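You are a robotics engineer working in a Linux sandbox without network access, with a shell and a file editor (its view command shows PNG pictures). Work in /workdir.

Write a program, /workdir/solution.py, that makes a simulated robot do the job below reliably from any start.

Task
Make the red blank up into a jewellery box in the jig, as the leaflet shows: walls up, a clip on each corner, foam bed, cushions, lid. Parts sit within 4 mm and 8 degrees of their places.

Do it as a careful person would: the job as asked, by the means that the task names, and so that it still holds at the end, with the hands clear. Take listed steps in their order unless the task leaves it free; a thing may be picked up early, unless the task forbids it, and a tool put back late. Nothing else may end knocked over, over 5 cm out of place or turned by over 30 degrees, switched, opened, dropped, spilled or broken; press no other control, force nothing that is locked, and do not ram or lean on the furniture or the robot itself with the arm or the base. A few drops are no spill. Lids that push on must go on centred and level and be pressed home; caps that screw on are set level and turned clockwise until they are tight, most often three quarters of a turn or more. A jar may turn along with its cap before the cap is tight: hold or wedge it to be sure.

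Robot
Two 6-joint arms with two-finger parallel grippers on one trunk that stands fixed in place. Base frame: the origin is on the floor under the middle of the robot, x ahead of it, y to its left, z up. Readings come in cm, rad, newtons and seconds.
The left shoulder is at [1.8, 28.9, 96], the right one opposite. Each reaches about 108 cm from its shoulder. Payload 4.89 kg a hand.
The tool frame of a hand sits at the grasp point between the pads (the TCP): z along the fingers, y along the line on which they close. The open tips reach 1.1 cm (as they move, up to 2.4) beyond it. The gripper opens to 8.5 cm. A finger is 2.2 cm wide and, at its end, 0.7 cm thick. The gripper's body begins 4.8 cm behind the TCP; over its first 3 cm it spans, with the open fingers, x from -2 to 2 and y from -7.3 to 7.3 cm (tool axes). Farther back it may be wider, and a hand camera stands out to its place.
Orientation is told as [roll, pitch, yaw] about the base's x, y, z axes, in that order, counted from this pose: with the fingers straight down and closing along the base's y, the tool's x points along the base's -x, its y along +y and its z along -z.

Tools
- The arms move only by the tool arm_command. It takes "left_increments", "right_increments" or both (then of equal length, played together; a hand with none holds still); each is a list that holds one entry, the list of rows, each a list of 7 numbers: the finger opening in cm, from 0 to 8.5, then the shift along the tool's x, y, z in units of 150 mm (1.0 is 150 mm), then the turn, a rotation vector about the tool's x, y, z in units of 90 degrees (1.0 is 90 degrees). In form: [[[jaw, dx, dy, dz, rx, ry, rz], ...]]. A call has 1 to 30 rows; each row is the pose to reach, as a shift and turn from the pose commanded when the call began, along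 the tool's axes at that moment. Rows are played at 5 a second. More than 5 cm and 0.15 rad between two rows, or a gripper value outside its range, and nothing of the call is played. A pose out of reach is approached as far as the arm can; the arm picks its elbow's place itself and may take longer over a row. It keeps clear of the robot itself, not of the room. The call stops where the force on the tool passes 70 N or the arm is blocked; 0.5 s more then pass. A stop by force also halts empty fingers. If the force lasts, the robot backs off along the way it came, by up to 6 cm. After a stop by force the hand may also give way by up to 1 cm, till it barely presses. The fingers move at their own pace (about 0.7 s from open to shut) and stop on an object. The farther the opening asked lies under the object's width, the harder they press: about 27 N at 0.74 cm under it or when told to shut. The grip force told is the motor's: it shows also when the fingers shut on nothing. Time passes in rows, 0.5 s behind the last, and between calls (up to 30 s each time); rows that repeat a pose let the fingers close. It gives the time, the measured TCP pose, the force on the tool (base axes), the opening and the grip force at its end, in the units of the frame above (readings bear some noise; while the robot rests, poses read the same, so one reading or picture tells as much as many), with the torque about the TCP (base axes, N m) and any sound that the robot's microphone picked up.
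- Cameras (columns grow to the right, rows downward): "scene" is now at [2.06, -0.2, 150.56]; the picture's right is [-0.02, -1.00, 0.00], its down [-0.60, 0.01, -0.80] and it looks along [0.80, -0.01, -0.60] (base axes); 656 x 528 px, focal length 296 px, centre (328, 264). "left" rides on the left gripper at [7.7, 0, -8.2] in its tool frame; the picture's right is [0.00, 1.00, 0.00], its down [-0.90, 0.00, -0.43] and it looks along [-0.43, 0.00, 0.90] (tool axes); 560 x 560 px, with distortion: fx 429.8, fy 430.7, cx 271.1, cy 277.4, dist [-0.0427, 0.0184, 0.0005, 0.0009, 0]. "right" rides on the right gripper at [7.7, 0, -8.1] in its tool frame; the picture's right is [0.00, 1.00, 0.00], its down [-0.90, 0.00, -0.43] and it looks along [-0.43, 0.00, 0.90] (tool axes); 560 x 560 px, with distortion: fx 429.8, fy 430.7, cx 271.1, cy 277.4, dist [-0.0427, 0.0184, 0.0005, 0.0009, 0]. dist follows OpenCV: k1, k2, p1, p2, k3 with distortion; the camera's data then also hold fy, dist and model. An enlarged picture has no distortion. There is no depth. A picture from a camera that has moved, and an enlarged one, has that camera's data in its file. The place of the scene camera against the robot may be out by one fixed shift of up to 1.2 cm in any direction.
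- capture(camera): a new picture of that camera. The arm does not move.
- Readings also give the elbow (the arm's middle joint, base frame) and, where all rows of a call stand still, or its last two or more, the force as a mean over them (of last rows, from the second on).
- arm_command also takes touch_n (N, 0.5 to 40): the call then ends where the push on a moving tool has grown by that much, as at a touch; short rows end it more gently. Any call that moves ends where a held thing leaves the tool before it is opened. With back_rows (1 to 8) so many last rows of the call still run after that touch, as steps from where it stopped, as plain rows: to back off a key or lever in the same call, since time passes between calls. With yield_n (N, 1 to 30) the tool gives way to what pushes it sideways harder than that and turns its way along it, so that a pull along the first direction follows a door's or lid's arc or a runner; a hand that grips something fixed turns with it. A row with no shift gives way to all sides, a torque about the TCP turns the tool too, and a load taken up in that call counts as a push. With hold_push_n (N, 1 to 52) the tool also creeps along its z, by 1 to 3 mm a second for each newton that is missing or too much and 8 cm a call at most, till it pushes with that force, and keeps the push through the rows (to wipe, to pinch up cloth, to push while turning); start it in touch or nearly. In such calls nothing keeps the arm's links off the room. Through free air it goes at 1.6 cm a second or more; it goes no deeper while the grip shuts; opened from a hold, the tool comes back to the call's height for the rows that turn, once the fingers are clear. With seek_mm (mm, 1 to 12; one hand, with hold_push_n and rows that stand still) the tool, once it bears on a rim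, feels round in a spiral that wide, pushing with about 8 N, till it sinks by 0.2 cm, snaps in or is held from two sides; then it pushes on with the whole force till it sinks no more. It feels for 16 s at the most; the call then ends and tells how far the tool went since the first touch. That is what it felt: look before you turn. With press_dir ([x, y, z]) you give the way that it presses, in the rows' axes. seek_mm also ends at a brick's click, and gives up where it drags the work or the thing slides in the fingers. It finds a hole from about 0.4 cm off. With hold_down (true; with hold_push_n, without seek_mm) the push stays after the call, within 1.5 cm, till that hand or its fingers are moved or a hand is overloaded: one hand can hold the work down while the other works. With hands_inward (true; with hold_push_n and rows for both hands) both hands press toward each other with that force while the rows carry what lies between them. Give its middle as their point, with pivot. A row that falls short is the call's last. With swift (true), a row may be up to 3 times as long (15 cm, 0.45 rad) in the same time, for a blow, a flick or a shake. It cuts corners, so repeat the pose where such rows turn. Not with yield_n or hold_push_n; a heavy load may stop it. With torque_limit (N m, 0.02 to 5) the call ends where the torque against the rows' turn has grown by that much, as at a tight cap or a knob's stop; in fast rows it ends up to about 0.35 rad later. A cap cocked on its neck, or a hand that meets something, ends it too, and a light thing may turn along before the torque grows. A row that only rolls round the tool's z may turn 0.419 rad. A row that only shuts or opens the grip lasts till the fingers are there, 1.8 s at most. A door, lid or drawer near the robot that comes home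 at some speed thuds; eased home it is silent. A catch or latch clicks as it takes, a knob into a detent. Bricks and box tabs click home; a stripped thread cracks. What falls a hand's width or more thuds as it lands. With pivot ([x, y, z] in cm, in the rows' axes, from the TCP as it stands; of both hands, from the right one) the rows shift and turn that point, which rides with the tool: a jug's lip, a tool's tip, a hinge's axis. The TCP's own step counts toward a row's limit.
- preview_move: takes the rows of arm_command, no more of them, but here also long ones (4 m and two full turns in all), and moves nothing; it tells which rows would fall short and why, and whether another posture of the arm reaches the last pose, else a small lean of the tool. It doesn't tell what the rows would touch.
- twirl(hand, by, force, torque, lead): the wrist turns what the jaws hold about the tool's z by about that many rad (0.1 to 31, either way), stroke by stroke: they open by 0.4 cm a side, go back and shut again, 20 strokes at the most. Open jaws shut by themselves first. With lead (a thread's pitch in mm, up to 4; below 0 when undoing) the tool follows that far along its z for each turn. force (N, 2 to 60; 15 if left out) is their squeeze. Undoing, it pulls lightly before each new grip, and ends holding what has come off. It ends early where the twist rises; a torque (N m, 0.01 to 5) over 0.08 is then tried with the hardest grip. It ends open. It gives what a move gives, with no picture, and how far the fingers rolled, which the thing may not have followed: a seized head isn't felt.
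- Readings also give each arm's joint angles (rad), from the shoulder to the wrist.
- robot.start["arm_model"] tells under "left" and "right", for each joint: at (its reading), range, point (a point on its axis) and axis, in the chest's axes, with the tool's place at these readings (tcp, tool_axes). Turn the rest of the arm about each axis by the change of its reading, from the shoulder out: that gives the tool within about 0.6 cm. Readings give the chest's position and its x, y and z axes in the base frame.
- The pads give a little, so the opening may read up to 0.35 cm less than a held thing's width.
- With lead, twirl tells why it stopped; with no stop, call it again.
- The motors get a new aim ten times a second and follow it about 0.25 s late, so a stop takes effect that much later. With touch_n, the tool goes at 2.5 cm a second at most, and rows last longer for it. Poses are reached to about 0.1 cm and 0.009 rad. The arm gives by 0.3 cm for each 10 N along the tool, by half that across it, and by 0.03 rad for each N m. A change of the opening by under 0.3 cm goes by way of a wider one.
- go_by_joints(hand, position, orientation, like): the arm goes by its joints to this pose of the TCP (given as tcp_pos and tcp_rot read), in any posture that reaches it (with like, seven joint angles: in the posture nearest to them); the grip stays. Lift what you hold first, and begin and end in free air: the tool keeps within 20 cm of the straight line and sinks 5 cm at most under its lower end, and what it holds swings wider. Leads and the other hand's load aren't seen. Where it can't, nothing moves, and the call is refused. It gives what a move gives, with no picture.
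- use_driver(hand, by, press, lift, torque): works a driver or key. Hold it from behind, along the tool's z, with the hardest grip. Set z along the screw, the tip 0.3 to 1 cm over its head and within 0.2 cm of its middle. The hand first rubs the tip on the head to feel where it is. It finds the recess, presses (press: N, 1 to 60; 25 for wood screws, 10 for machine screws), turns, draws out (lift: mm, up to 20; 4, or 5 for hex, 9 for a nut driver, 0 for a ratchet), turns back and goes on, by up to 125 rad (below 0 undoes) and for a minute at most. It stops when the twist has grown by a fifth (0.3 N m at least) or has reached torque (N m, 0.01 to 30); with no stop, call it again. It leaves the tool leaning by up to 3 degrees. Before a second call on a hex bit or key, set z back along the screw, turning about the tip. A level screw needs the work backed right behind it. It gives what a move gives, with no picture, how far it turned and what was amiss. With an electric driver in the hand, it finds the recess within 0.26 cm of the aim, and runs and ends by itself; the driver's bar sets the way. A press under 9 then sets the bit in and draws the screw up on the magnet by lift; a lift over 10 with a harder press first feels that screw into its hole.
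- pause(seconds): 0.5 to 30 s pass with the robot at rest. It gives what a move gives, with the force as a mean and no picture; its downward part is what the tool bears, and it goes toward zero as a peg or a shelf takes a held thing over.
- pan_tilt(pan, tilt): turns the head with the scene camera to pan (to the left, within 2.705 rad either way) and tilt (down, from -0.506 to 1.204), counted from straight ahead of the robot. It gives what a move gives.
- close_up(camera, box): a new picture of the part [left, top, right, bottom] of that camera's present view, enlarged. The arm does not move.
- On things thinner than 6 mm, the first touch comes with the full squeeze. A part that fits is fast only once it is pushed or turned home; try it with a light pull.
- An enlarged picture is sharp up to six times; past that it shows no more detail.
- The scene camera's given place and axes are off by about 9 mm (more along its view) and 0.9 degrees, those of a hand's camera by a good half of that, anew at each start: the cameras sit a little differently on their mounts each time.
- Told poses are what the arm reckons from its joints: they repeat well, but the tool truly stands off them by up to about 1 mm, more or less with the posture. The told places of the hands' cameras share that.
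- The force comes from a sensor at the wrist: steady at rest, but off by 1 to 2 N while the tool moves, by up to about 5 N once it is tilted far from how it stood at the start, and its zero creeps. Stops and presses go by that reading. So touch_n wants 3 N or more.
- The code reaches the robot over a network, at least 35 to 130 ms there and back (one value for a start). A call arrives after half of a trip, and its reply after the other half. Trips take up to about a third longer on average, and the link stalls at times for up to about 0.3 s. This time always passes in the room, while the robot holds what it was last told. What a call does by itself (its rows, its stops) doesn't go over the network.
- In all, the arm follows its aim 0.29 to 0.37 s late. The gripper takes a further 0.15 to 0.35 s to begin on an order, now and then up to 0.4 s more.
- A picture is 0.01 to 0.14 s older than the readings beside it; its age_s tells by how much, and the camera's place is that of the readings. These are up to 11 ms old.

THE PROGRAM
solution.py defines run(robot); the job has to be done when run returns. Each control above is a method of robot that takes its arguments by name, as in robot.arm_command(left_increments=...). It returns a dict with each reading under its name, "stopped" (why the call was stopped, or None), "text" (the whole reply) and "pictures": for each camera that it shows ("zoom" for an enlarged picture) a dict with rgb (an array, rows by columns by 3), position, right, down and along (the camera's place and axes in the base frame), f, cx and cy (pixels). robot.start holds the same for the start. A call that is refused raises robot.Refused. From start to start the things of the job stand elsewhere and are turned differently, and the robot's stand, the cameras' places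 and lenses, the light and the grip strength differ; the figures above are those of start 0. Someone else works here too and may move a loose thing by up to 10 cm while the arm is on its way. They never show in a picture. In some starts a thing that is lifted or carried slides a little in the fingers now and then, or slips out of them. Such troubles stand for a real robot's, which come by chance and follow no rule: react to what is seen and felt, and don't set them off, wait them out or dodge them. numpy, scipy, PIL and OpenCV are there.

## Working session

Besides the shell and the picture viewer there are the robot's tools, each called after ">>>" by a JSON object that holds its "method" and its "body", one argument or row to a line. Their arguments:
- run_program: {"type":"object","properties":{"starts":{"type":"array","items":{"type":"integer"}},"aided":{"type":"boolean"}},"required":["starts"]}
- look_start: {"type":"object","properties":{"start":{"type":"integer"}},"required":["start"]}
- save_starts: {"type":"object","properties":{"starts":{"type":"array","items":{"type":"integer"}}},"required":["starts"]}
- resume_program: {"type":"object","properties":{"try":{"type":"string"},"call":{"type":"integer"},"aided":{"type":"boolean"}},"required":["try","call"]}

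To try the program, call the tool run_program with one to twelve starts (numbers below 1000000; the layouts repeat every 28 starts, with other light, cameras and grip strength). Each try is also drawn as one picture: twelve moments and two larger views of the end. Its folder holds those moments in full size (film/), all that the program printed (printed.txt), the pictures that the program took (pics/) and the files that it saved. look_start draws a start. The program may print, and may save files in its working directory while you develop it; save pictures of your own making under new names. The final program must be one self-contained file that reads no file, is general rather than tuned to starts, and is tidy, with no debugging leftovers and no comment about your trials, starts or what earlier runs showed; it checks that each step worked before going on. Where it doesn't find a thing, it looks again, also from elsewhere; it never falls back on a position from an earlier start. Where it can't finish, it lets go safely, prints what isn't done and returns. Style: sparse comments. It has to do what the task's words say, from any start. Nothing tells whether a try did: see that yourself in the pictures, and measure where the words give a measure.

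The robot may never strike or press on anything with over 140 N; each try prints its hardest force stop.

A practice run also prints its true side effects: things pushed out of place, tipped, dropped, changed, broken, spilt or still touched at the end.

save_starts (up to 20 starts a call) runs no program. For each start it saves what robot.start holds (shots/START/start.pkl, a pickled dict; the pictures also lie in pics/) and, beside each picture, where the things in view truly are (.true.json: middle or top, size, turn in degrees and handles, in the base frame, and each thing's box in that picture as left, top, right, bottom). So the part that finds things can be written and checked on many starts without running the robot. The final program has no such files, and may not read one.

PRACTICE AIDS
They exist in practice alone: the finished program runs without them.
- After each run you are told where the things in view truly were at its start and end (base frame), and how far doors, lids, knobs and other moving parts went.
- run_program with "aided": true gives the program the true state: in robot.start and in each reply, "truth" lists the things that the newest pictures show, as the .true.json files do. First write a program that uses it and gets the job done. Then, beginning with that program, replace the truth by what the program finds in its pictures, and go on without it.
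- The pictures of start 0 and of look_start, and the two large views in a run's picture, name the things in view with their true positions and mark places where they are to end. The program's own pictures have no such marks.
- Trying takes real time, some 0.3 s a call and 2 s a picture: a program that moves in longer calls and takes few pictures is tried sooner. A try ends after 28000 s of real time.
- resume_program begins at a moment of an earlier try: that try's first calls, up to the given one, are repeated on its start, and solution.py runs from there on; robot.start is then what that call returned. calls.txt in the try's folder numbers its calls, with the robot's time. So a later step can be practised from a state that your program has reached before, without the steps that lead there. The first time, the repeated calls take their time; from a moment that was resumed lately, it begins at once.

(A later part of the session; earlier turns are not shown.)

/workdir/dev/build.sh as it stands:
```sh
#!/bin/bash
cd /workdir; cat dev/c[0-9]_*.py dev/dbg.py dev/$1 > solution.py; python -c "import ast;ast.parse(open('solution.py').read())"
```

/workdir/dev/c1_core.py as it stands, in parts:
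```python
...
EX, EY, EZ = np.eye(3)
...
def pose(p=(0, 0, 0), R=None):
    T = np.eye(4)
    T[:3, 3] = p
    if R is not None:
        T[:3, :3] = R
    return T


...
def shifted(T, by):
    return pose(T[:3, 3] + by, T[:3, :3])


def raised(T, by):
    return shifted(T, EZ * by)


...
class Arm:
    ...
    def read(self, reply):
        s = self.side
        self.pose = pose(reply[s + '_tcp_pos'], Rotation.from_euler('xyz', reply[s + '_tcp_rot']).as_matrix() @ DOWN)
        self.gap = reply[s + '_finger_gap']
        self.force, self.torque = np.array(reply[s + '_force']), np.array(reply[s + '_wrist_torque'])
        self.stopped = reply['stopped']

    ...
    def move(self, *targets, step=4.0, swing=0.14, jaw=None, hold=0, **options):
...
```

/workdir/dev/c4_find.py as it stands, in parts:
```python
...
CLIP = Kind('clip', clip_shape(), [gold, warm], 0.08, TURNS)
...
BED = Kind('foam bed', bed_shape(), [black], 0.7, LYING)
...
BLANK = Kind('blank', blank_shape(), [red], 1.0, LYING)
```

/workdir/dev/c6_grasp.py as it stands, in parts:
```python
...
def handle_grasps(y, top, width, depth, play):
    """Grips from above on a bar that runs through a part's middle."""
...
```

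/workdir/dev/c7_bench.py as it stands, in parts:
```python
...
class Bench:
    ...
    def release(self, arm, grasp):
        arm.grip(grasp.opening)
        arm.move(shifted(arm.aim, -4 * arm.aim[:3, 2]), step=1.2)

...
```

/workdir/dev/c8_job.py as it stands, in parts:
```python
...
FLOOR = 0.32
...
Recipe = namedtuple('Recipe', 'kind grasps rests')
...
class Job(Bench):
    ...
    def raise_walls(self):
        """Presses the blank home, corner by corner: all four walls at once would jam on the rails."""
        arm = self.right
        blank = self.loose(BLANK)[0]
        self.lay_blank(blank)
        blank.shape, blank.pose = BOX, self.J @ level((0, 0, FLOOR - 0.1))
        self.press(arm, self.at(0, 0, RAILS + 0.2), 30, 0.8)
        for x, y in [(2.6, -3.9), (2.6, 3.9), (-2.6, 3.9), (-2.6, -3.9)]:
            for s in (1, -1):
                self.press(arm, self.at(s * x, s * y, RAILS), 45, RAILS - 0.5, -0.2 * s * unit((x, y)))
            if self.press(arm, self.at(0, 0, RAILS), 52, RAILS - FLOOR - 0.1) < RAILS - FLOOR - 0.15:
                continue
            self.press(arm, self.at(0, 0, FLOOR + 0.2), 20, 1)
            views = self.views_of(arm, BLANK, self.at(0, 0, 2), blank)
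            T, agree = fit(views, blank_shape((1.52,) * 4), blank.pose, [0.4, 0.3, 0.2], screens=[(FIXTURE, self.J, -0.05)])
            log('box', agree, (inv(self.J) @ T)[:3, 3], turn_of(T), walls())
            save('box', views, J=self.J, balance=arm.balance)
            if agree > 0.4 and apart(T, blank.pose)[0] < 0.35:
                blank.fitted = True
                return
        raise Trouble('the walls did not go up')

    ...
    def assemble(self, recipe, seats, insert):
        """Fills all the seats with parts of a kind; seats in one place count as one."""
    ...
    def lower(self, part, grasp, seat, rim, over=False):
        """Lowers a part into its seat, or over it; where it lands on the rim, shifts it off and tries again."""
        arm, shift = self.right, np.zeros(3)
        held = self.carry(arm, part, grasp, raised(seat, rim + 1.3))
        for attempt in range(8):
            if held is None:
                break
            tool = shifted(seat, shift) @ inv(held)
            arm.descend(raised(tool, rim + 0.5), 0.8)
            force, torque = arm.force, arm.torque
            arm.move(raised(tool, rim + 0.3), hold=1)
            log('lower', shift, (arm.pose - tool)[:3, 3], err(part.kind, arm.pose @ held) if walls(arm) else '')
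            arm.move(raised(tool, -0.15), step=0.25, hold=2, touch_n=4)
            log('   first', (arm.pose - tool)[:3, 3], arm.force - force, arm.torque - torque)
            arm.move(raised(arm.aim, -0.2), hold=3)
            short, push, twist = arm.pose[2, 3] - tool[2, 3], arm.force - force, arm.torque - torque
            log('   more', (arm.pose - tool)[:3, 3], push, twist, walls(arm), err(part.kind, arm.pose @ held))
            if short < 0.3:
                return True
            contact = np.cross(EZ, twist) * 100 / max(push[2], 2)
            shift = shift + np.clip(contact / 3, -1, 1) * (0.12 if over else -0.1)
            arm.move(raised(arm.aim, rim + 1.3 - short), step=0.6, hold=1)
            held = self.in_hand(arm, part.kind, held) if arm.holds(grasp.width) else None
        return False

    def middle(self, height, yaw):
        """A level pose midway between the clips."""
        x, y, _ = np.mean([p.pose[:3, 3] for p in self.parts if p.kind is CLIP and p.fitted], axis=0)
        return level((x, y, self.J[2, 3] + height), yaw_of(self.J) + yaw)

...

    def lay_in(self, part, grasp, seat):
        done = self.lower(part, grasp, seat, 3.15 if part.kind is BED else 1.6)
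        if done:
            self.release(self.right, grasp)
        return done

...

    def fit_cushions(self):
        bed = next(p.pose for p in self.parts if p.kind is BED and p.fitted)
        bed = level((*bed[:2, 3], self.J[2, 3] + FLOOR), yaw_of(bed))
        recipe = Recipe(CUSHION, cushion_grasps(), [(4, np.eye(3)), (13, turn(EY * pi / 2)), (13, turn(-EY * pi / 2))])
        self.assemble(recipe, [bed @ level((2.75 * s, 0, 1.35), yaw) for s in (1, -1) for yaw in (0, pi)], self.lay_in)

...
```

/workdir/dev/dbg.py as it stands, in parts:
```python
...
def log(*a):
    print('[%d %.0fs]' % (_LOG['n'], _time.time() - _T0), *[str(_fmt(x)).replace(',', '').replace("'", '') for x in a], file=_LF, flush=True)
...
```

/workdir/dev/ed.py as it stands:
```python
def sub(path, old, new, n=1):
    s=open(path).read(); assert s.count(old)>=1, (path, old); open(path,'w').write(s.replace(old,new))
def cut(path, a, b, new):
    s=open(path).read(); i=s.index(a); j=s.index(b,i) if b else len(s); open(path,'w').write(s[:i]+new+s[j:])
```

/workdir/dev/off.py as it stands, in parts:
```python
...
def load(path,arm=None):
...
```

```bash
cd /workdir; python3 -c "
import json
d=json.load(open('shots/0/pics/000_scene.true.json'))
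print(d.keys())
for t in d['things']:
    if 'jig' in t['name'] or 'place' in str(t): print(t)
"; ls start0 start0/pics; cd runs; grep -h -E "\] box " 02[234]*/log.txt | cut -c1-70 | head -30; for k in "foam bed" cushion lid; do grep -h -E "\] seated $k" 02[34]*/log.txt | sed -E 's/.*seated//' | cut -c1-100 | head -12; done
```

```text
dict_keys(['time_s', 'things'])
start0:
pics

start0/pics:
000_left.json
000_left.png
000_right.json
000_right.png
000_scene.json
000_scene.png
[232 686s] box 0.75 [0.051 -0.026 0.115] [0.001 -0.0 -0.0] [[[far 85.6
[282 866s] box 0.799 [0.069 -0.023 0.137] [0.003 -0.002 -0.001] [[[far
[233 723s] box 0.778 [0.02 0.031 0.121] [-0.001 -0.002 -0.003] [[[far 
[259 789s] box 0.783 [0.064 -0.028 0.047] [-0.002 -0.003 -0.002] [[[fa
[232 675s] box 0.775 [0.072 -0.018 0.136] [0.005 -0.0 -0.0] [[[far 85.
[249 768s] box 0.814 [0.041 -0.043 0.124] [-0.001 -0.002 0.005] [[[far
[265 898s] box 0.768 [0.049 -0.033 0.127] [0.003 0.0 -0.003] [[[far 86
[206 688s] box 0.778 [0.039 0.031 0.152] [-0.003 -0.001 0.004] [[[far 
[232 779s] box 0.809 [0.064 0.007 0.192] [0.004 0.003 -0.006] [[[far 8
[216 699s] box 0.854 [0.069 -0.014 0.136] [0.005 0.001 0.0] [[[far 85.
[259 828s] box 0.764 [0.084 -0.037 0.134] [-0.0 -0.003 -0.003] [[[far 
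[243 801s] box 0.781 [0.03 -0.005 0.128] [0.003 0.004 -0.003] [[[far 8
[270 877s] box 0.787 [0.071 -0.037 0.097] [-0.003 0.001 0.004] [[[far 
[206 707s] box 0.832 [0.057 -0.008 0.169] [0.001 -0.02 0.001] [[[far 8
[241 806s] box 0.775 [0.042 -0.035 0.133] [0.005 0.001 -0.001] [[[far 
[236 788s] box 0.778 [0.036 -0.025 0.17] [-0.001 -0.001 -0.001] [[[far
[299 958s] box 0.774 [0.055 0.019 0.17] [-0.004 -0.015 -0.002] [[[far 
[184 614s] box 0.844 [0.063 -0.002 0.174] [-0.007 -0.001 -0.005] [[[fa
[206 731s] box 0.77 [0.063 -0.026 0.12] [0.002 -0.0 -0.003] [[[far 85.
[185 619s] box 0.85 [0.082 -0.028 0.137] [0.004 -0.001 -0.001] [[[far 
[186 606s] box 0.861 [0.038 0.003 0.161] [-0.005 0.0 -0.009] [[[far 85
[199 676s] box 0.812 [-0.001 0.051 0.179] [0.0 -0.009 -0.001] [[[far 8
[223 771s] box 0.802 [0.057 -0.046 0.097] [0.004 -0.001 -0.004] [[[far
[215 728s] box 0.776 [0.045 -0.049 0.14] [-0.001 0.008 0.001] [[[far 8
[232 862s] box 0.83 [0.052 0.021 0.176] [0.001 0.002 0.005] [[[far 85.
[243 865s] box 0.797 [0.054 -0.02 0.142] [0.001 0.001 0.002] [[[far 86
[431 1649s] box 0.777 [0.06 -0.01 0.129] [-0.0 -0.003 0.005] [[[far 86
[272 956s] box 0.833 [0.054 -0.039 0.133] [-0.004 -0.001 0.003] [[[far
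 foam bed [4.59 0.734] [-0.027 -0.035 -0.057] 0.018 [ERR [0.0 -0.02 0.1] 0 90.0] [[[far 89.0] [left 
 foam bed [4.815 0.809] [-0.033 0.004 -0.02] 0.014 [ERR [-0.04 0.01 0.06] 0 90.0] [[[far 88.9] [left
 foam bed [4.276 0.744] [-0.029 -0.002 -0.038] 0.012 [ERR [0.02 0.01 0.07] 0 90.0] [[[far 89.0] [lef
 foam bed [4.477 0.767] [-0.088 0.017 -0.028] 0.017 [ERR [0.08 -0.02 0.07] 0 90.0] [[[far 88.8] [lef
 foam bed [3.938 0.721] [-0.121 -0.047 -0.078] 0.018 [ERR [0.14 -0.02 0.04] 0 90.0] [[[far 88.6] [le
 foam bed [3.673 0.713] [-0.018 -0.03 -0.096] 0.006 [ERR [0.02 0.03 0.07] 0 -90.0] [[[far 88.6] [lef
 foam bed [4.348 0.74] [-0.024 0.019 -0.007] 0.013 [ERR [0.12 -0.06 0.11] 0 90.0] [[[far 88.9] [left
 foam bed [4.195 0.777] [-0.056 0.02 -0.1] 0.013 [ERR [0.09 0.02 0.08] 0 90.0] [[[far 89.0] [left 89
 foam bed [4.591 0.752] [-0.045 -0.025 -0.031] 0.015 [ERR [0.0 -0.03 0.08] 0 90.0] [[[far 88.8] [lef
 foam bed [5.112 0.766] [0.033 -0.096 0.034] 0.013 [ERR [-0.03 0.04 0.08] 0 90.0] [[[far 89.1] [left
 foam bed [4.221 0.762] [-0.13 0.057 -0.041] 0.023 [ERR [0.21 0.03 0.14] 0 90.0] [[[far 88.9] [left 
 foam bed [4.357 0.757] [-0.028 -0.046 -0.029] 0.019 [ERR [-0.02 0.0 0.02] 0 -90.0] [[[far 89.0] [le
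 cushion [2.788 0.881] [-0.059 0.092 -0.081] 0.011 [ERR [0.07 -0.11 0.15] 0 -90.0] [[[far 88.9] [lef
 cushion [2.523 0.906] [-0.103 -0.037 -0.054] 0.035 [ERR [0.08 -0.01 0.15] 0 90.0] [[[far 88.8] [lef
 cushion [3.324 0.922] [-0.065 -0.014 -0.014] 0.027 [ERR [0.04 0.06 0.11] 0 -90.0] [[[far 88.9] [lef
 cushion [3.333 0.925] [0.034 0.018 0.042] 0.01 [ERR [-0.09 0.06 0.11] 0 90.0] [[[far 88.8] [left 87
 cushion [3.687 0.878] [-0.002 -0.069 0.062] 0.029 [ERR [-0.13 0.06 0.12] 0 -91.0] [[[far 89.0] [lef
 cushion [3.396 0.906] [-0.122 0.035 0.021] 0.016 [ERR [0.01 -0.04 0.12] 0 -91.0] [[[far 88.9] [left
 cushion [3.283 0.888] [-0.016 -0.067 0.013] 0.034 [ERR [-0.01 0.04 0.12] 0 91.0] [[[far 88.8] [left
 cushion [3.049 0.919] [-0.063 -0.187 0.02] 0.009 [ERR [0.01 0.14 0.12] 0 90.0] [[[far 88.8] [left 8
 cushion [3.221 0.867] [-0.15 0.0 0.04] 0.039 [ERR [0.12 -0.12 0.09] 0 90.0] [[[far 88.6] [left 89.0
 cushion [3.524 0.904] [-0.137 0.092 -0.003] 0.003 [ERR [0.13 -0.12 0.09] 0 -90.0] [[[far 88.6] [lef
 cushion [3.361 0.888] [-0.012 0.049 -0.103] 0.004 [ERR [0.0 -0.05 0.12] 0 -90.0] [[[far 88.6] [left
 cushion [3.144 0.911] [-0.095 -0.046 -0.017] 0.078 [ERR [0.1 -0.05 0.12] 0 -90.0] [[[far 88.6] [lef
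 lid [6.254 0.801] [0.012 0.015 -0.055] 0.003 [ERR [0.0 -0.02 -0.17] 0 -90.0] [[[far 88.5] [left 87.
 lid [6.337 0.794] [-0.02 0.002 -0.043] 0.005 [ERR [-0.04 0.01 -0.21] 0 -90.0] [[[far 88.7] [left 87
 lid [6.574 0.8] [0.024 0.061 -0.037] 0.002 [ERR [-0.08 0.01 -0.2] 0 -90.0] [[[far 88.8] [left 88.1]
 lid [6.724 0.8] [-0.022 0.045 -0.018] 0.004 [ERR [-0.02 -0.02 -0.2] 0 -90.0] [[[far 88.8] [left 87.
 lid [6.355 0.793] [0.078 0.071 -0.025] 0.003 [ERR [-0.06 -0.12 -0.23] 0 90.0] [[[far 87.7] [left 87
 lid [6.432 0.795] [0.01 0.027 -0.053] 0.004 [ERR [0.02 -0.06 -0.16] 0 -90.0] [[[far 88.5] [left 88.
 lid [6.179 0.799] [0.028 0.001 -0.038] 0.003 [ERR [-0.01 0.02 -0.19] 0 -90.0] [[[far 88.7] [left 88
 lid [6.518 0.8] [0.006 -0.042 -0.002] 0.006 [ERR [0.0 0.07 -0.19] 0 -90.0] [[[far 88.6] [left 89.0]
 lid [6.541 0.795] [0.013 0.066 0.006] 0.006 [ERR [-0.03 -0.06 -0.19] 0 90.0] [[[far 88.8] [left 88.
 lid [6.406 0.798] [0.026 0.093 -0.063] 0.005 [ERR [0.01 0.03 -0.13] 0 90.0] [[[far 88.6] [left 87.5
 lid [6.661 0.804] [0.029 -0.085 -0.038] 0.007 [ERR [-0.02 0.0 -0.25] 0 90.0] [[[far 88.7] [left 88.
 lid [6.173 0.795] [-0.025 -0.033 -0.08] 0.005 [ERR [-0.02 -0.02 -0.19] 0 -90.0] [[[far 88.8] [left 
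```

View /workdir/runs/024_start152/film.png

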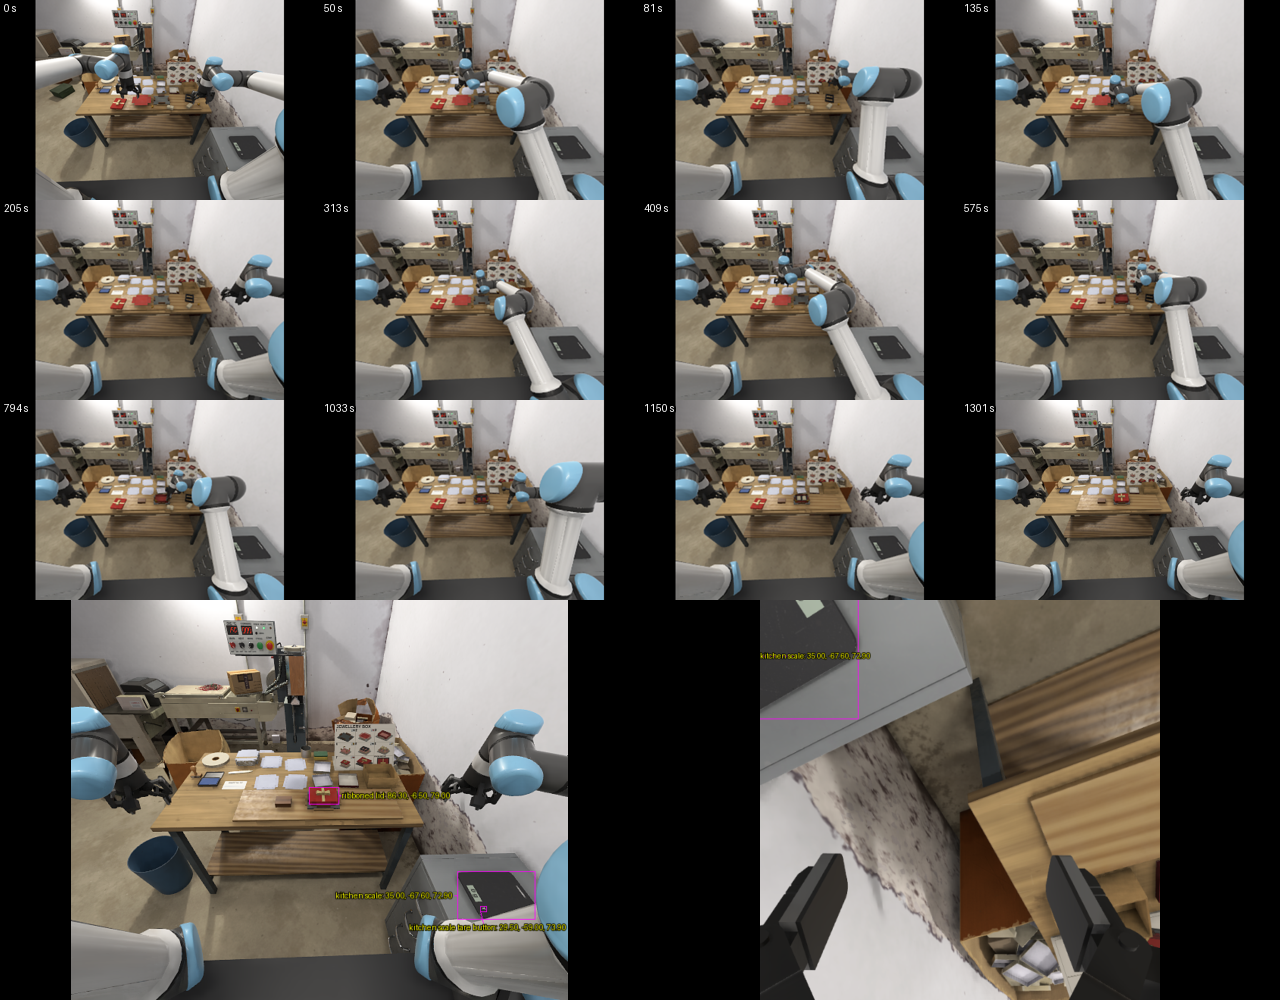

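```bash
cd /workdir/dev; cat > /tmp/p.py <<'E'
exec(open('ed.py').read())
sub('c8_job.py',"""                blank.fitted = True
                return
""","""                blank.fitted, blank.pose = True, shifted(blank.pose, (T - blank.pose)[:3, 3] * (1, 1, 0))
                return
""")
sub('c8_job.py',"""            if short < 0.3:
                return True
""","""            if short < 0.3:
                part.pose = arm.pose @ held
                return True
""")
cut('c8_job.py',"    def lay_in(self","    def fit_cushions",'''    def fitted(self, kind):
        return [p.pose for p in self.parts if p.kind is kind and p.fitted]

    def lay_bed(self, part, grasp, seat):
        """Lowers the bed between the clips; under their lips it has room to be centred in the box."""
        arm, done = self.right, self.lower(part, grasp, seat, 3.15)
        if done:
            off = (self.fitted(BLANK)[0] - part.pose)[:3, 3] * (1, 1, 0)
            arm.move(raised(arm.aim, 0.3), shifted(arm.aim, off + 0.3 * EZ), shifted(arm.aim, off + 0.1 * EZ), step=0.1, hold=2)
            log('centred', off, arm.force, (arm.pose - arm.aim)[:3, 3])
            self.release(arm, grasp)
        return done

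    def fit_bed(self):
        recipe = Recipe(BED, handle_grasps(EX, 0.8, 1.8, 1.2, 0.8), [(4, np.eye(3))])
        self.assemble(recipe, [self.middle(FLOOR + 0.8, s * pi / 2) for s in (1, -1)], self.lay_bed)

    def lay_cushion(self, part, grasp, seat):
        done = self.lower(part, grasp, seat, 1.6)
        if done:
            self.release(self.right, grasp)
        return done

''')
sub('c8_job.py',"bed = next(p.pose for p in self.parts if p.kind is BED and p.fitted)","bed = self.fitted(BED)[0]")
sub('c8_job.py',"for yaw in (0, pi)], self.lay_in)","for yaw in (0, pi)], self.lay_cushion)")
sub('c8_job.py',"np.mean([p.pose[:3, 3] for p in self.parts if p.kind is CLIP and p.fitted], axis=0)","np.mean(self.fitted(CLIP), axis=0)[:3, 3]")
E
python3 /tmp/p.py; ./build.sh e_0.py; cat c3_fit.py c4_find.py
```

```text
# ---------------------------------------------------------------- fitting shapes to pictures

def tones(view, blur):
    """The picture smoothed, on a scale where contrast does not depend on the light."""
    if blur not in view.cache:
        view.cache[blur] = np.log(cv2.GaussianBlur(view.rgb.astype(np.float32), (0, 0), blur) + 14)
    return view.cache[blur]


def sample(image, pixels):
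    pixels = np.asarray(pixels, np.float32)
    flat = pixels.reshape(-1, pixels.shape[-2], 2)
    out = cv2.remap(image, flat, None, cv2.INTER_LINEAR, borderMode=cv2.BORDER_REPLICATE)
    return out.reshape(pixels.shape[:-1] + image.shape[2:])


def seen_edges(view, shape, T, screens=()):
    """Edge points of a posed shape that the view shows: shape's frame, pixels, and pixel normals."""
    eye = view.camera[:3, 3]
    points, along = shape.outline(apply(inv(T), eye))
    world = apply(T, points)
    uv = view.project(world)
    keep = np.all((uv > 3) & (uv < view.size - 4), axis=1)
    for screen, S, grow in [(fingers(view.gap), view.hand, 0.08), *screens]:
        keep &= ~screen.hides(apply(inv(S), eye), apply(inv(S), world), grow)
    t = view.project(world + 0.05 * along @ T[:3, :3].T) - uv
    keep &= np.linalg.norm(t, axis=1) > 0.012 * view.f / np.linalg.norm(T[:3, 3] - eye)
    t = unit(t[keep])
    return points[keep], uv[keep], np.column_stack([-t[:, 1], t[:, 0]])


def contrast(view, uv, normals, reach, blur):
    """Strength of the picture's edges along each normal, from -reach to reach pixels."""
    steps = np.arange(-reach - 1, reach + 2)[None, :, None]
    line, side = uv[:, None] + steps * normals[:, None], normals[:, None, ::-1] * (1, -1) * 1.5 * blur
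    profile = sum(sample(tones(view, blur), line + k * side) for k in (-1, 0, 1)) / 3
    return np.linalg.norm(profile[:, 2:] - profile[:, :-2], axis=2) * max(blur, 1)


def nearest_edges(view, uv, normals, reach):
    blur = 1.0 if reach < 8 else 2.0
    g = contrast(view, uv, normals, reach + 1, blur)
    mid, steps = g[:, 1:-1], np.arange(-reach, reach + 1)
    peaks = (mid >= g[:, :-2]) & (mid > g[:, 2:])
    worth = peaks * np.minimum(mid, 0.25) * np.exp(-(steps / (0.8 * reach)) ** 2)
    i, k = np.arange(len(uv)), worth.argmax(1)
    a, b, c = g[i, k], g[i, k + 1], g[i, k + 2]
    offset = steps[k] + np.clip(0.5 * (a - c) / np.minimum(a - 2 * b + c, -1e-6), -0.5, 0.5)
    return offset, np.clip(b / 0.08 - 0.4, 0, 1) * peaks[i, k]


def best_shift(view, uv, normals, reach):
    """The shift in the picture that lays an outline best on the picture's edges."""
    image = tones(view, 2.0)
    gx, gy = (cv2.Sobel(image, cv2.CV_32F, k, 1 - k) / 2 for k in (1, 0))
    products = np.dstack([(gx * gx).sum(2), 2 * (gx * gy).sum(2), (gy * gy).sum(2)])
    steps = np.arange(-reach, reach + 1, 2)
    shifts = np.array(list(itertools.product(steps, steps)))
    weights = np.column_stack([normals[:, 0] ** 2, normals.prod(1), normals[:, 1] ** 2])
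    strength = np.sqrt(np.maximum((sample(products, shifts[:, None] + uv) * weights).sum(2), 0))
    return shifts[np.minimum(strength, 0.35).mean(1).argmax()]


def fit(views, shape, T, reaches, slack=(1, 1, 1, 0.3, 0.3, 0.3), axes=np.eye(3), screens=(), hunt=0.0, mount=False):
    """Refines a pose on the edges in the views; gives it with the share of edges that agree.

    reaches: search distances in cm, round by round. slack: how far the pose may be out along and about axes.
    hunt: the first round looks that far for the outline as a whole. mount: also corrects the camera's mount.
    """
    first, arm = T, views[0].arm
    stiffness = 1 / np.array([*slack, *([0.8] * 3 + [0.02] * 3 if mount else [])]) ** 2
    frame = np.kron(np.eye(2), axes)
    agree = 0.0
    for round_, reach in enumerate(reaches):
        matches = []
        for view in views:
            points, uv, normals = seen_edges(view, shape, T, screens)
            if len(points) < 8:
                continue
            scale = view.f / np.linalg.norm(T[:3, 3] - view.camera[:3, 3])
            if hunt and not round_:
                uv = uv + best_shift(view, uv, normals, int(hunt * scale))
            pixels = max(int(reach * scale), 3)
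            offset, weight = nearest_edges(view, uv, normals, pixels)
            matches.append((view, points, normals, (uv * normals).sum(1) + offset, weight, scale, pixels))
        if not matches:
            return first, 0.0
        for attempt in range(4):
            drift = list(frame.T @ np.r_[T[:3, 3] - first[:3, 3], turn_of(T[:3, :3] @ first[:3, :3].T)])
            if mount:
                change = inv(arm.told_mount) @ arm.mount
                drift += [*change[:3, 3], *turn_of(change)]
            H, g, good = np.diag(stiffness), -stiffness * drift, []
            for view, points, normals, found, weight, scale, pixels in matches:
                camera, world = view.camera, apply(T, points)
                q = apply(inv(camera), world)
                miss = found - (view.project(world) * normals).sum(1)
                slope = np.column_stack([normals, -(normals * q[:, :2]).sum(1) / q[:, 2]]) * view.f / q[:, 2:]
                push = slope @ camera[:3, :3].T
                J = np.hstack([push, np.cross(world - T[:3, 3], push)]) @ frame
                if mount:
                    J = np.hstack([J, -slope, -np.cross(q, slope)])
                width = 1e3 if hunt and not round_ and not attempt else pixels / 3
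                w = weight / (1 + (miss / width) ** 2) ** 2 * 30 / len(points) / (0.03 * scale) ** 2
                H, g = H + J.T @ (J * w[:, None]), g + J.T @ (w * miss)
                good.append(weight * (abs(miss) < max(1.5, shape.play * scale)))
            step = np.linalg.solve(H, g)
            move = frame @ step[:6]
            T = pose(T[:3, 3] + move[:3], turn(move[3:]) @ T[:3, :3])
            if mount:
                arm.mount = arm.mount @ pose(step[6:9], turn(step[9:]))
            agree = np.concatenate(good).mean()
    return T, agree


# ---------------------------------------------------------------- finding things

def hues(view, blur=1.2):
    """Brightness and the shares of green and blue against red, with the camera's cast taken out."""
    key = 'hues', blur
    if key not in view.cache:
        r, g, b = cv2.split(cv2.GaussianBlur(view.rgb.astype(np.float32), (0, 0), blur) * view.arm.balance + 2)
        view.cache[key] = r, g / r, b / r
    return view.cache[key]


def gold(view):
    r, g, b = hues(view)
    return (g > 0.3 + 0.8 * np.minimum(b, 0.45)) & (r > 18) & (b < 0.39 + 1.4 * np.clip(g - 0.78, 0, 0.25))


def warm(view):
    r, g, b = hues(view)
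    return (r > 18) & (g > 0.55) & (b < 0.8)


def beige(view, green=0.63):
    r, g, b = hues(view, 2.0)
    return (r > 35) & (b > 0.72) & (b < 0.89) & (g > green + 0.34 * b) & (g < 1.03)


def shaded_beige(view):
    return beige(view, 0.59)


def black(view):
    r, g, b = hues(view, 1.5)
    return (b > 0.9) & (g > 0.85) & (r < 0.5 * np.median(r[b < 0.7]))


def red(view):
    r, g, b = hues(view)
    return (g < 0.5) & (r > 30) & (b > 0.6 * g)


def rotation_grid(n):
    """Evenly spread rotations, on a spiral over the unit quaternions."""
    s = np.arange(n) + 0.5
    r, q, a, b = np.sqrt(s / n), np.sqrt(1 - s / n), 2 * pi * s / sqrt(2), 2 * pi * s / 1.533751168755
    return Rotation.from_quat(np.column_stack([r * np.sin(a), r * np.cos(a), q * np.sin(b), q * np.cos(b)])).as_matrix()


def tangent_planes(view, mask, n=24):
    """Planes through the camera that touch the mask from all sides."""
    pixels = cv2.convexHull(cv2.findNonZero(mask.astype(np.uint8)))[:, 0].astype(float)
    ways = np.column_stack([np.cos(np.arange(n) * 2 * pi / n), np.sin(np.arange(n) * 2 * pi / n)])
    touch = pixels[(pixels @ ways.T).argmax(0)]
    keep = np.all((touch > 2) & (touch < view.size - 3), axis=1)
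    normals = unit(np.column_stack([ways, -((touch - view.centre) * ways).sum(1) / view.f]))[keep] @ view.camera[:3, :3].T
    return np.column_stack([normals, normals @ view.camera[:3, 3]])


def wedge_in(planes, corners, rotations, give):
    """For each rotation, the place where the corners best touch the planes, and what misfit is left."""
    N = planes[:, :3]
    wanted = planes[:, 3] - (N @ (rotations @ corners.T)).max(2)
    w = np.ones_like(wanted)
    for _ in range(4):
        H = (w @ (N[:, :, None] * N[:, None]).reshape(-1, 9)).reshape(-1, 3, 3) + 1e-9 * np.eye(3)
        places = np.linalg.solve(H, ((w * wanted) @ N)[..., None])[..., 0]
        miss = ((places @ N.T - wanted) / give) ** 2
        w = 1 / (1 + miss)
    return places, np.log1p(miss).mean(1)


def guesses(planes, corners, rotations, give, count):
    """The poses that fit the planes best and differ from each other."""
    cost = wedge_in(planes, corners, rotations, give)[1]
    jolts = Rotation.from_rotvec(block(*[np.linspace(-1, 1, 5)] * 3))
    found = []
    while len(found) < count and cost.min() < 1e3:
        R = rotations[cost.argmin()]
        cost[(rotations * R).sum((1, 2)) > 1 + 2 * cos(0.4)] = 1e3
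        for size in (0.16, 0.06):
            near = (jolts ** size).as_matrix() @ R
            places, misfit = wedge_in(planes, corners, near, give)
            R = near[misfit.argmin()]
        found.append(pose(places[misfit.argmin()], R))
    return found


def silhouette(view, shape, T):
    mask = np.zeros(view.rgb.shape[:2], np.uint8)
    for corners in shape.pieces:
        cv2.fillConvexPoly(mask, cv2.convexHull(view.project(apply(T, corners)).round().astype(np.int32)), 1)
    return mask > 0


def evidence(view, shape, T, screens=()):
    """Length of the edges that a view bears out, less a part of those that it doesn't."""
    points, uv, normals = seen_edges(view, shape, T, screens)
    if not len(points):
        return 0.0
    play = shape.play * view.f / np.linalg.norm(T[:3, 3] - view.camera[:3, 3])
    offset, weight = nearest_edges(view, uv, normals, max(int(2 * play), 3))
    return (weight * np.exp(-(offset / max(1.5 * play, 1.5)) ** 2) - 0.3).sum() * shape.spacing


def disc(width):
    k = max(int(width / 2), 1) * 2 + 1
    return cv2.getStructuringElement(cv2.MORPH_ELLIPSE, (k, k))


class Kind:
    """What a part looks like: its shape and colours, the thinnest piece of it, and how it may lie."""

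    def __init__(self, name, shape, colours, thin, rotations, bridge=0.15):
        self.name, self.shape, self.colours, self.rotations = name, shape, colours, rotations
        self.thin, self.bridge = thin, bridge
        self.skin = shape.skin(0.4)
        self.radius = np.linalg.norm(shape.corners, axis=1).max()

    def accepts(self, edges, colour):
        return edges > 1.2 and colour > 0.3

    def mask(self, view, colour, point, allowed, others):
        """Where a view shows a colour, off the fingers and off the other parts of that colour."""
        scale = view.f / np.linalg.norm(point - view.camera[:3, 3])
        mask = colour(view)
        for shape, T in [(fingers(view.gap), view.hand)] + [(p.shape, p.pose) for p in others if p.kind.colours == self.colours]:
            mask &= ~silhouette(view, shape, T)
        if self is not CLIP:
            pixels = np.dstack(np.meshgrid(*map(np.arange, view.size)))
            mask &= allowed(view.on_plane(pixels, point[2] - 1))
        mask = cv2.morphologyEx(mask.astype(np.uint8), cv2.MORPH_CLOSE, disc(0.1 * scale))
        return cv2.morphologyEx(mask, cv2.MORPH_OPEN, disc(self.thin * scale)), scale

    def blob(self, view, colour, point, allowed, others):
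        """The patch of a colour that lies nearest to a point."""
        mask, scale = self.mask(view, colour, point, allowed, others)
        size = self.radius * scale
        mask &= cv2.circle(np.zeros_like(mask), tuple(view.project(point).astype(int).tolist()), int(1.6 * size), 1, -1)
        n, labels, _, middles = cv2.connectedComponentsWithStats(cv2.dilate(mask, disc(self.bridge * scale)))
        areas = np.bincount(labels[self.colours[0](view)], minlength=n)
        worth = (areas * np.exp(-(np.linalg.norm(middles - view.project(point), axis=1) / size) ** 2))[1:]
        if n < 2 or worth.max() < 0.04 * size ** 2:
            return None
        return (labels == worth.argmax() + 1) & (mask > 0)

    def refine(self, views, T, screens):
        reaches = [max(self.radius * k, 2.5 * self.shape.play) for k in (0.1, 0.06, 0.03, 0.0)]
        return fit(views, self.shape, T, reaches, slack=(0.2 * self.radius,) * 3 + (0.3,) * 3, screens=screens)[0]

    def support(self, views, T, screens=()):
        """How well the views bear out a pose: by edges and by colour."""
        edges, colour = [], []
        for view in views:
            S = fit([view], self.shape, T, [3 * self.shape.play], (0.03,) * 3 + (0.003,) * 3, screens=screens)[0]
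            inside = silhouette(view, self.shape, S) & ~silhouette(view, fingers(view.gap), view.hand)
            edges.append(evidence(view, self.shape, S, screens) / self.radius)
            colour.append((self.colours[0](view) & inside).sum() / (inside.sum() + 1))
        return np.mean(edges), np.mean(colour)

    def locate(self, views, point, allowed, others, screens, starts):
        """Candidate poses of the part near a point, the best first, each as (edge support, colour share, pose)."""
        starts, found = list(starts), []
        for colour in self.colours:
            blobs = [(view, self.blob(view, colour, point, allowed, others)) for view in views]
            planes = np.vstack([np.zeros((0, 4))] + [tangent_planes(view, blob) for view, blob in blobs if blob is not None])
            if len(planes) >= 12:
                starts += guesses(planes, self.shape.corners, self.rotations, 0.04 * self.radius, 8)
        for keep in (3, 1, 1):
            for T in starts:
                T = self.refine(views, T, screens)
                if all(apart(T, other[2])[1] > 0.02 or apart(T, other[2])[0] > 0.05 for other in found):
                    found.append((*self.support(views, T, screens), T))
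            found.sort(key=lambda f: -f[0] - 3 * f[1])
            starts = [T @ pose(R=turn(0.12 * s * axis)) for *_, T in found[:keep] for axis in (EX, EY, EZ) for s in (1, -1)]
        return found


TURNS = rotation_grid(4000)
HALF_TURNS = TURNS[(TURNS[:, 2, 2] > 0) & (TURNS[:, 0, 0] > 0)]
LYING = HALF_TURNS[HALF_TURNS[:, 2, 2] > 0.75]
CLIP = Kind('clip', clip_shape(), [gold, warm], 0.08, TURNS)
CUSHION = Kind('cushion', cushion_shape(), [beige, shaded_beige], 1.7, HALF_TURNS)
BED = Kind('foam bed', bed_shape(), [black], 0.7, LYING)
LID = Kind('lid', lid_shape(), [red], 1.0, LYING, 1.8)
BLANK = Kind('blank', blank_shape(), [red], 1.0, LYING)
```

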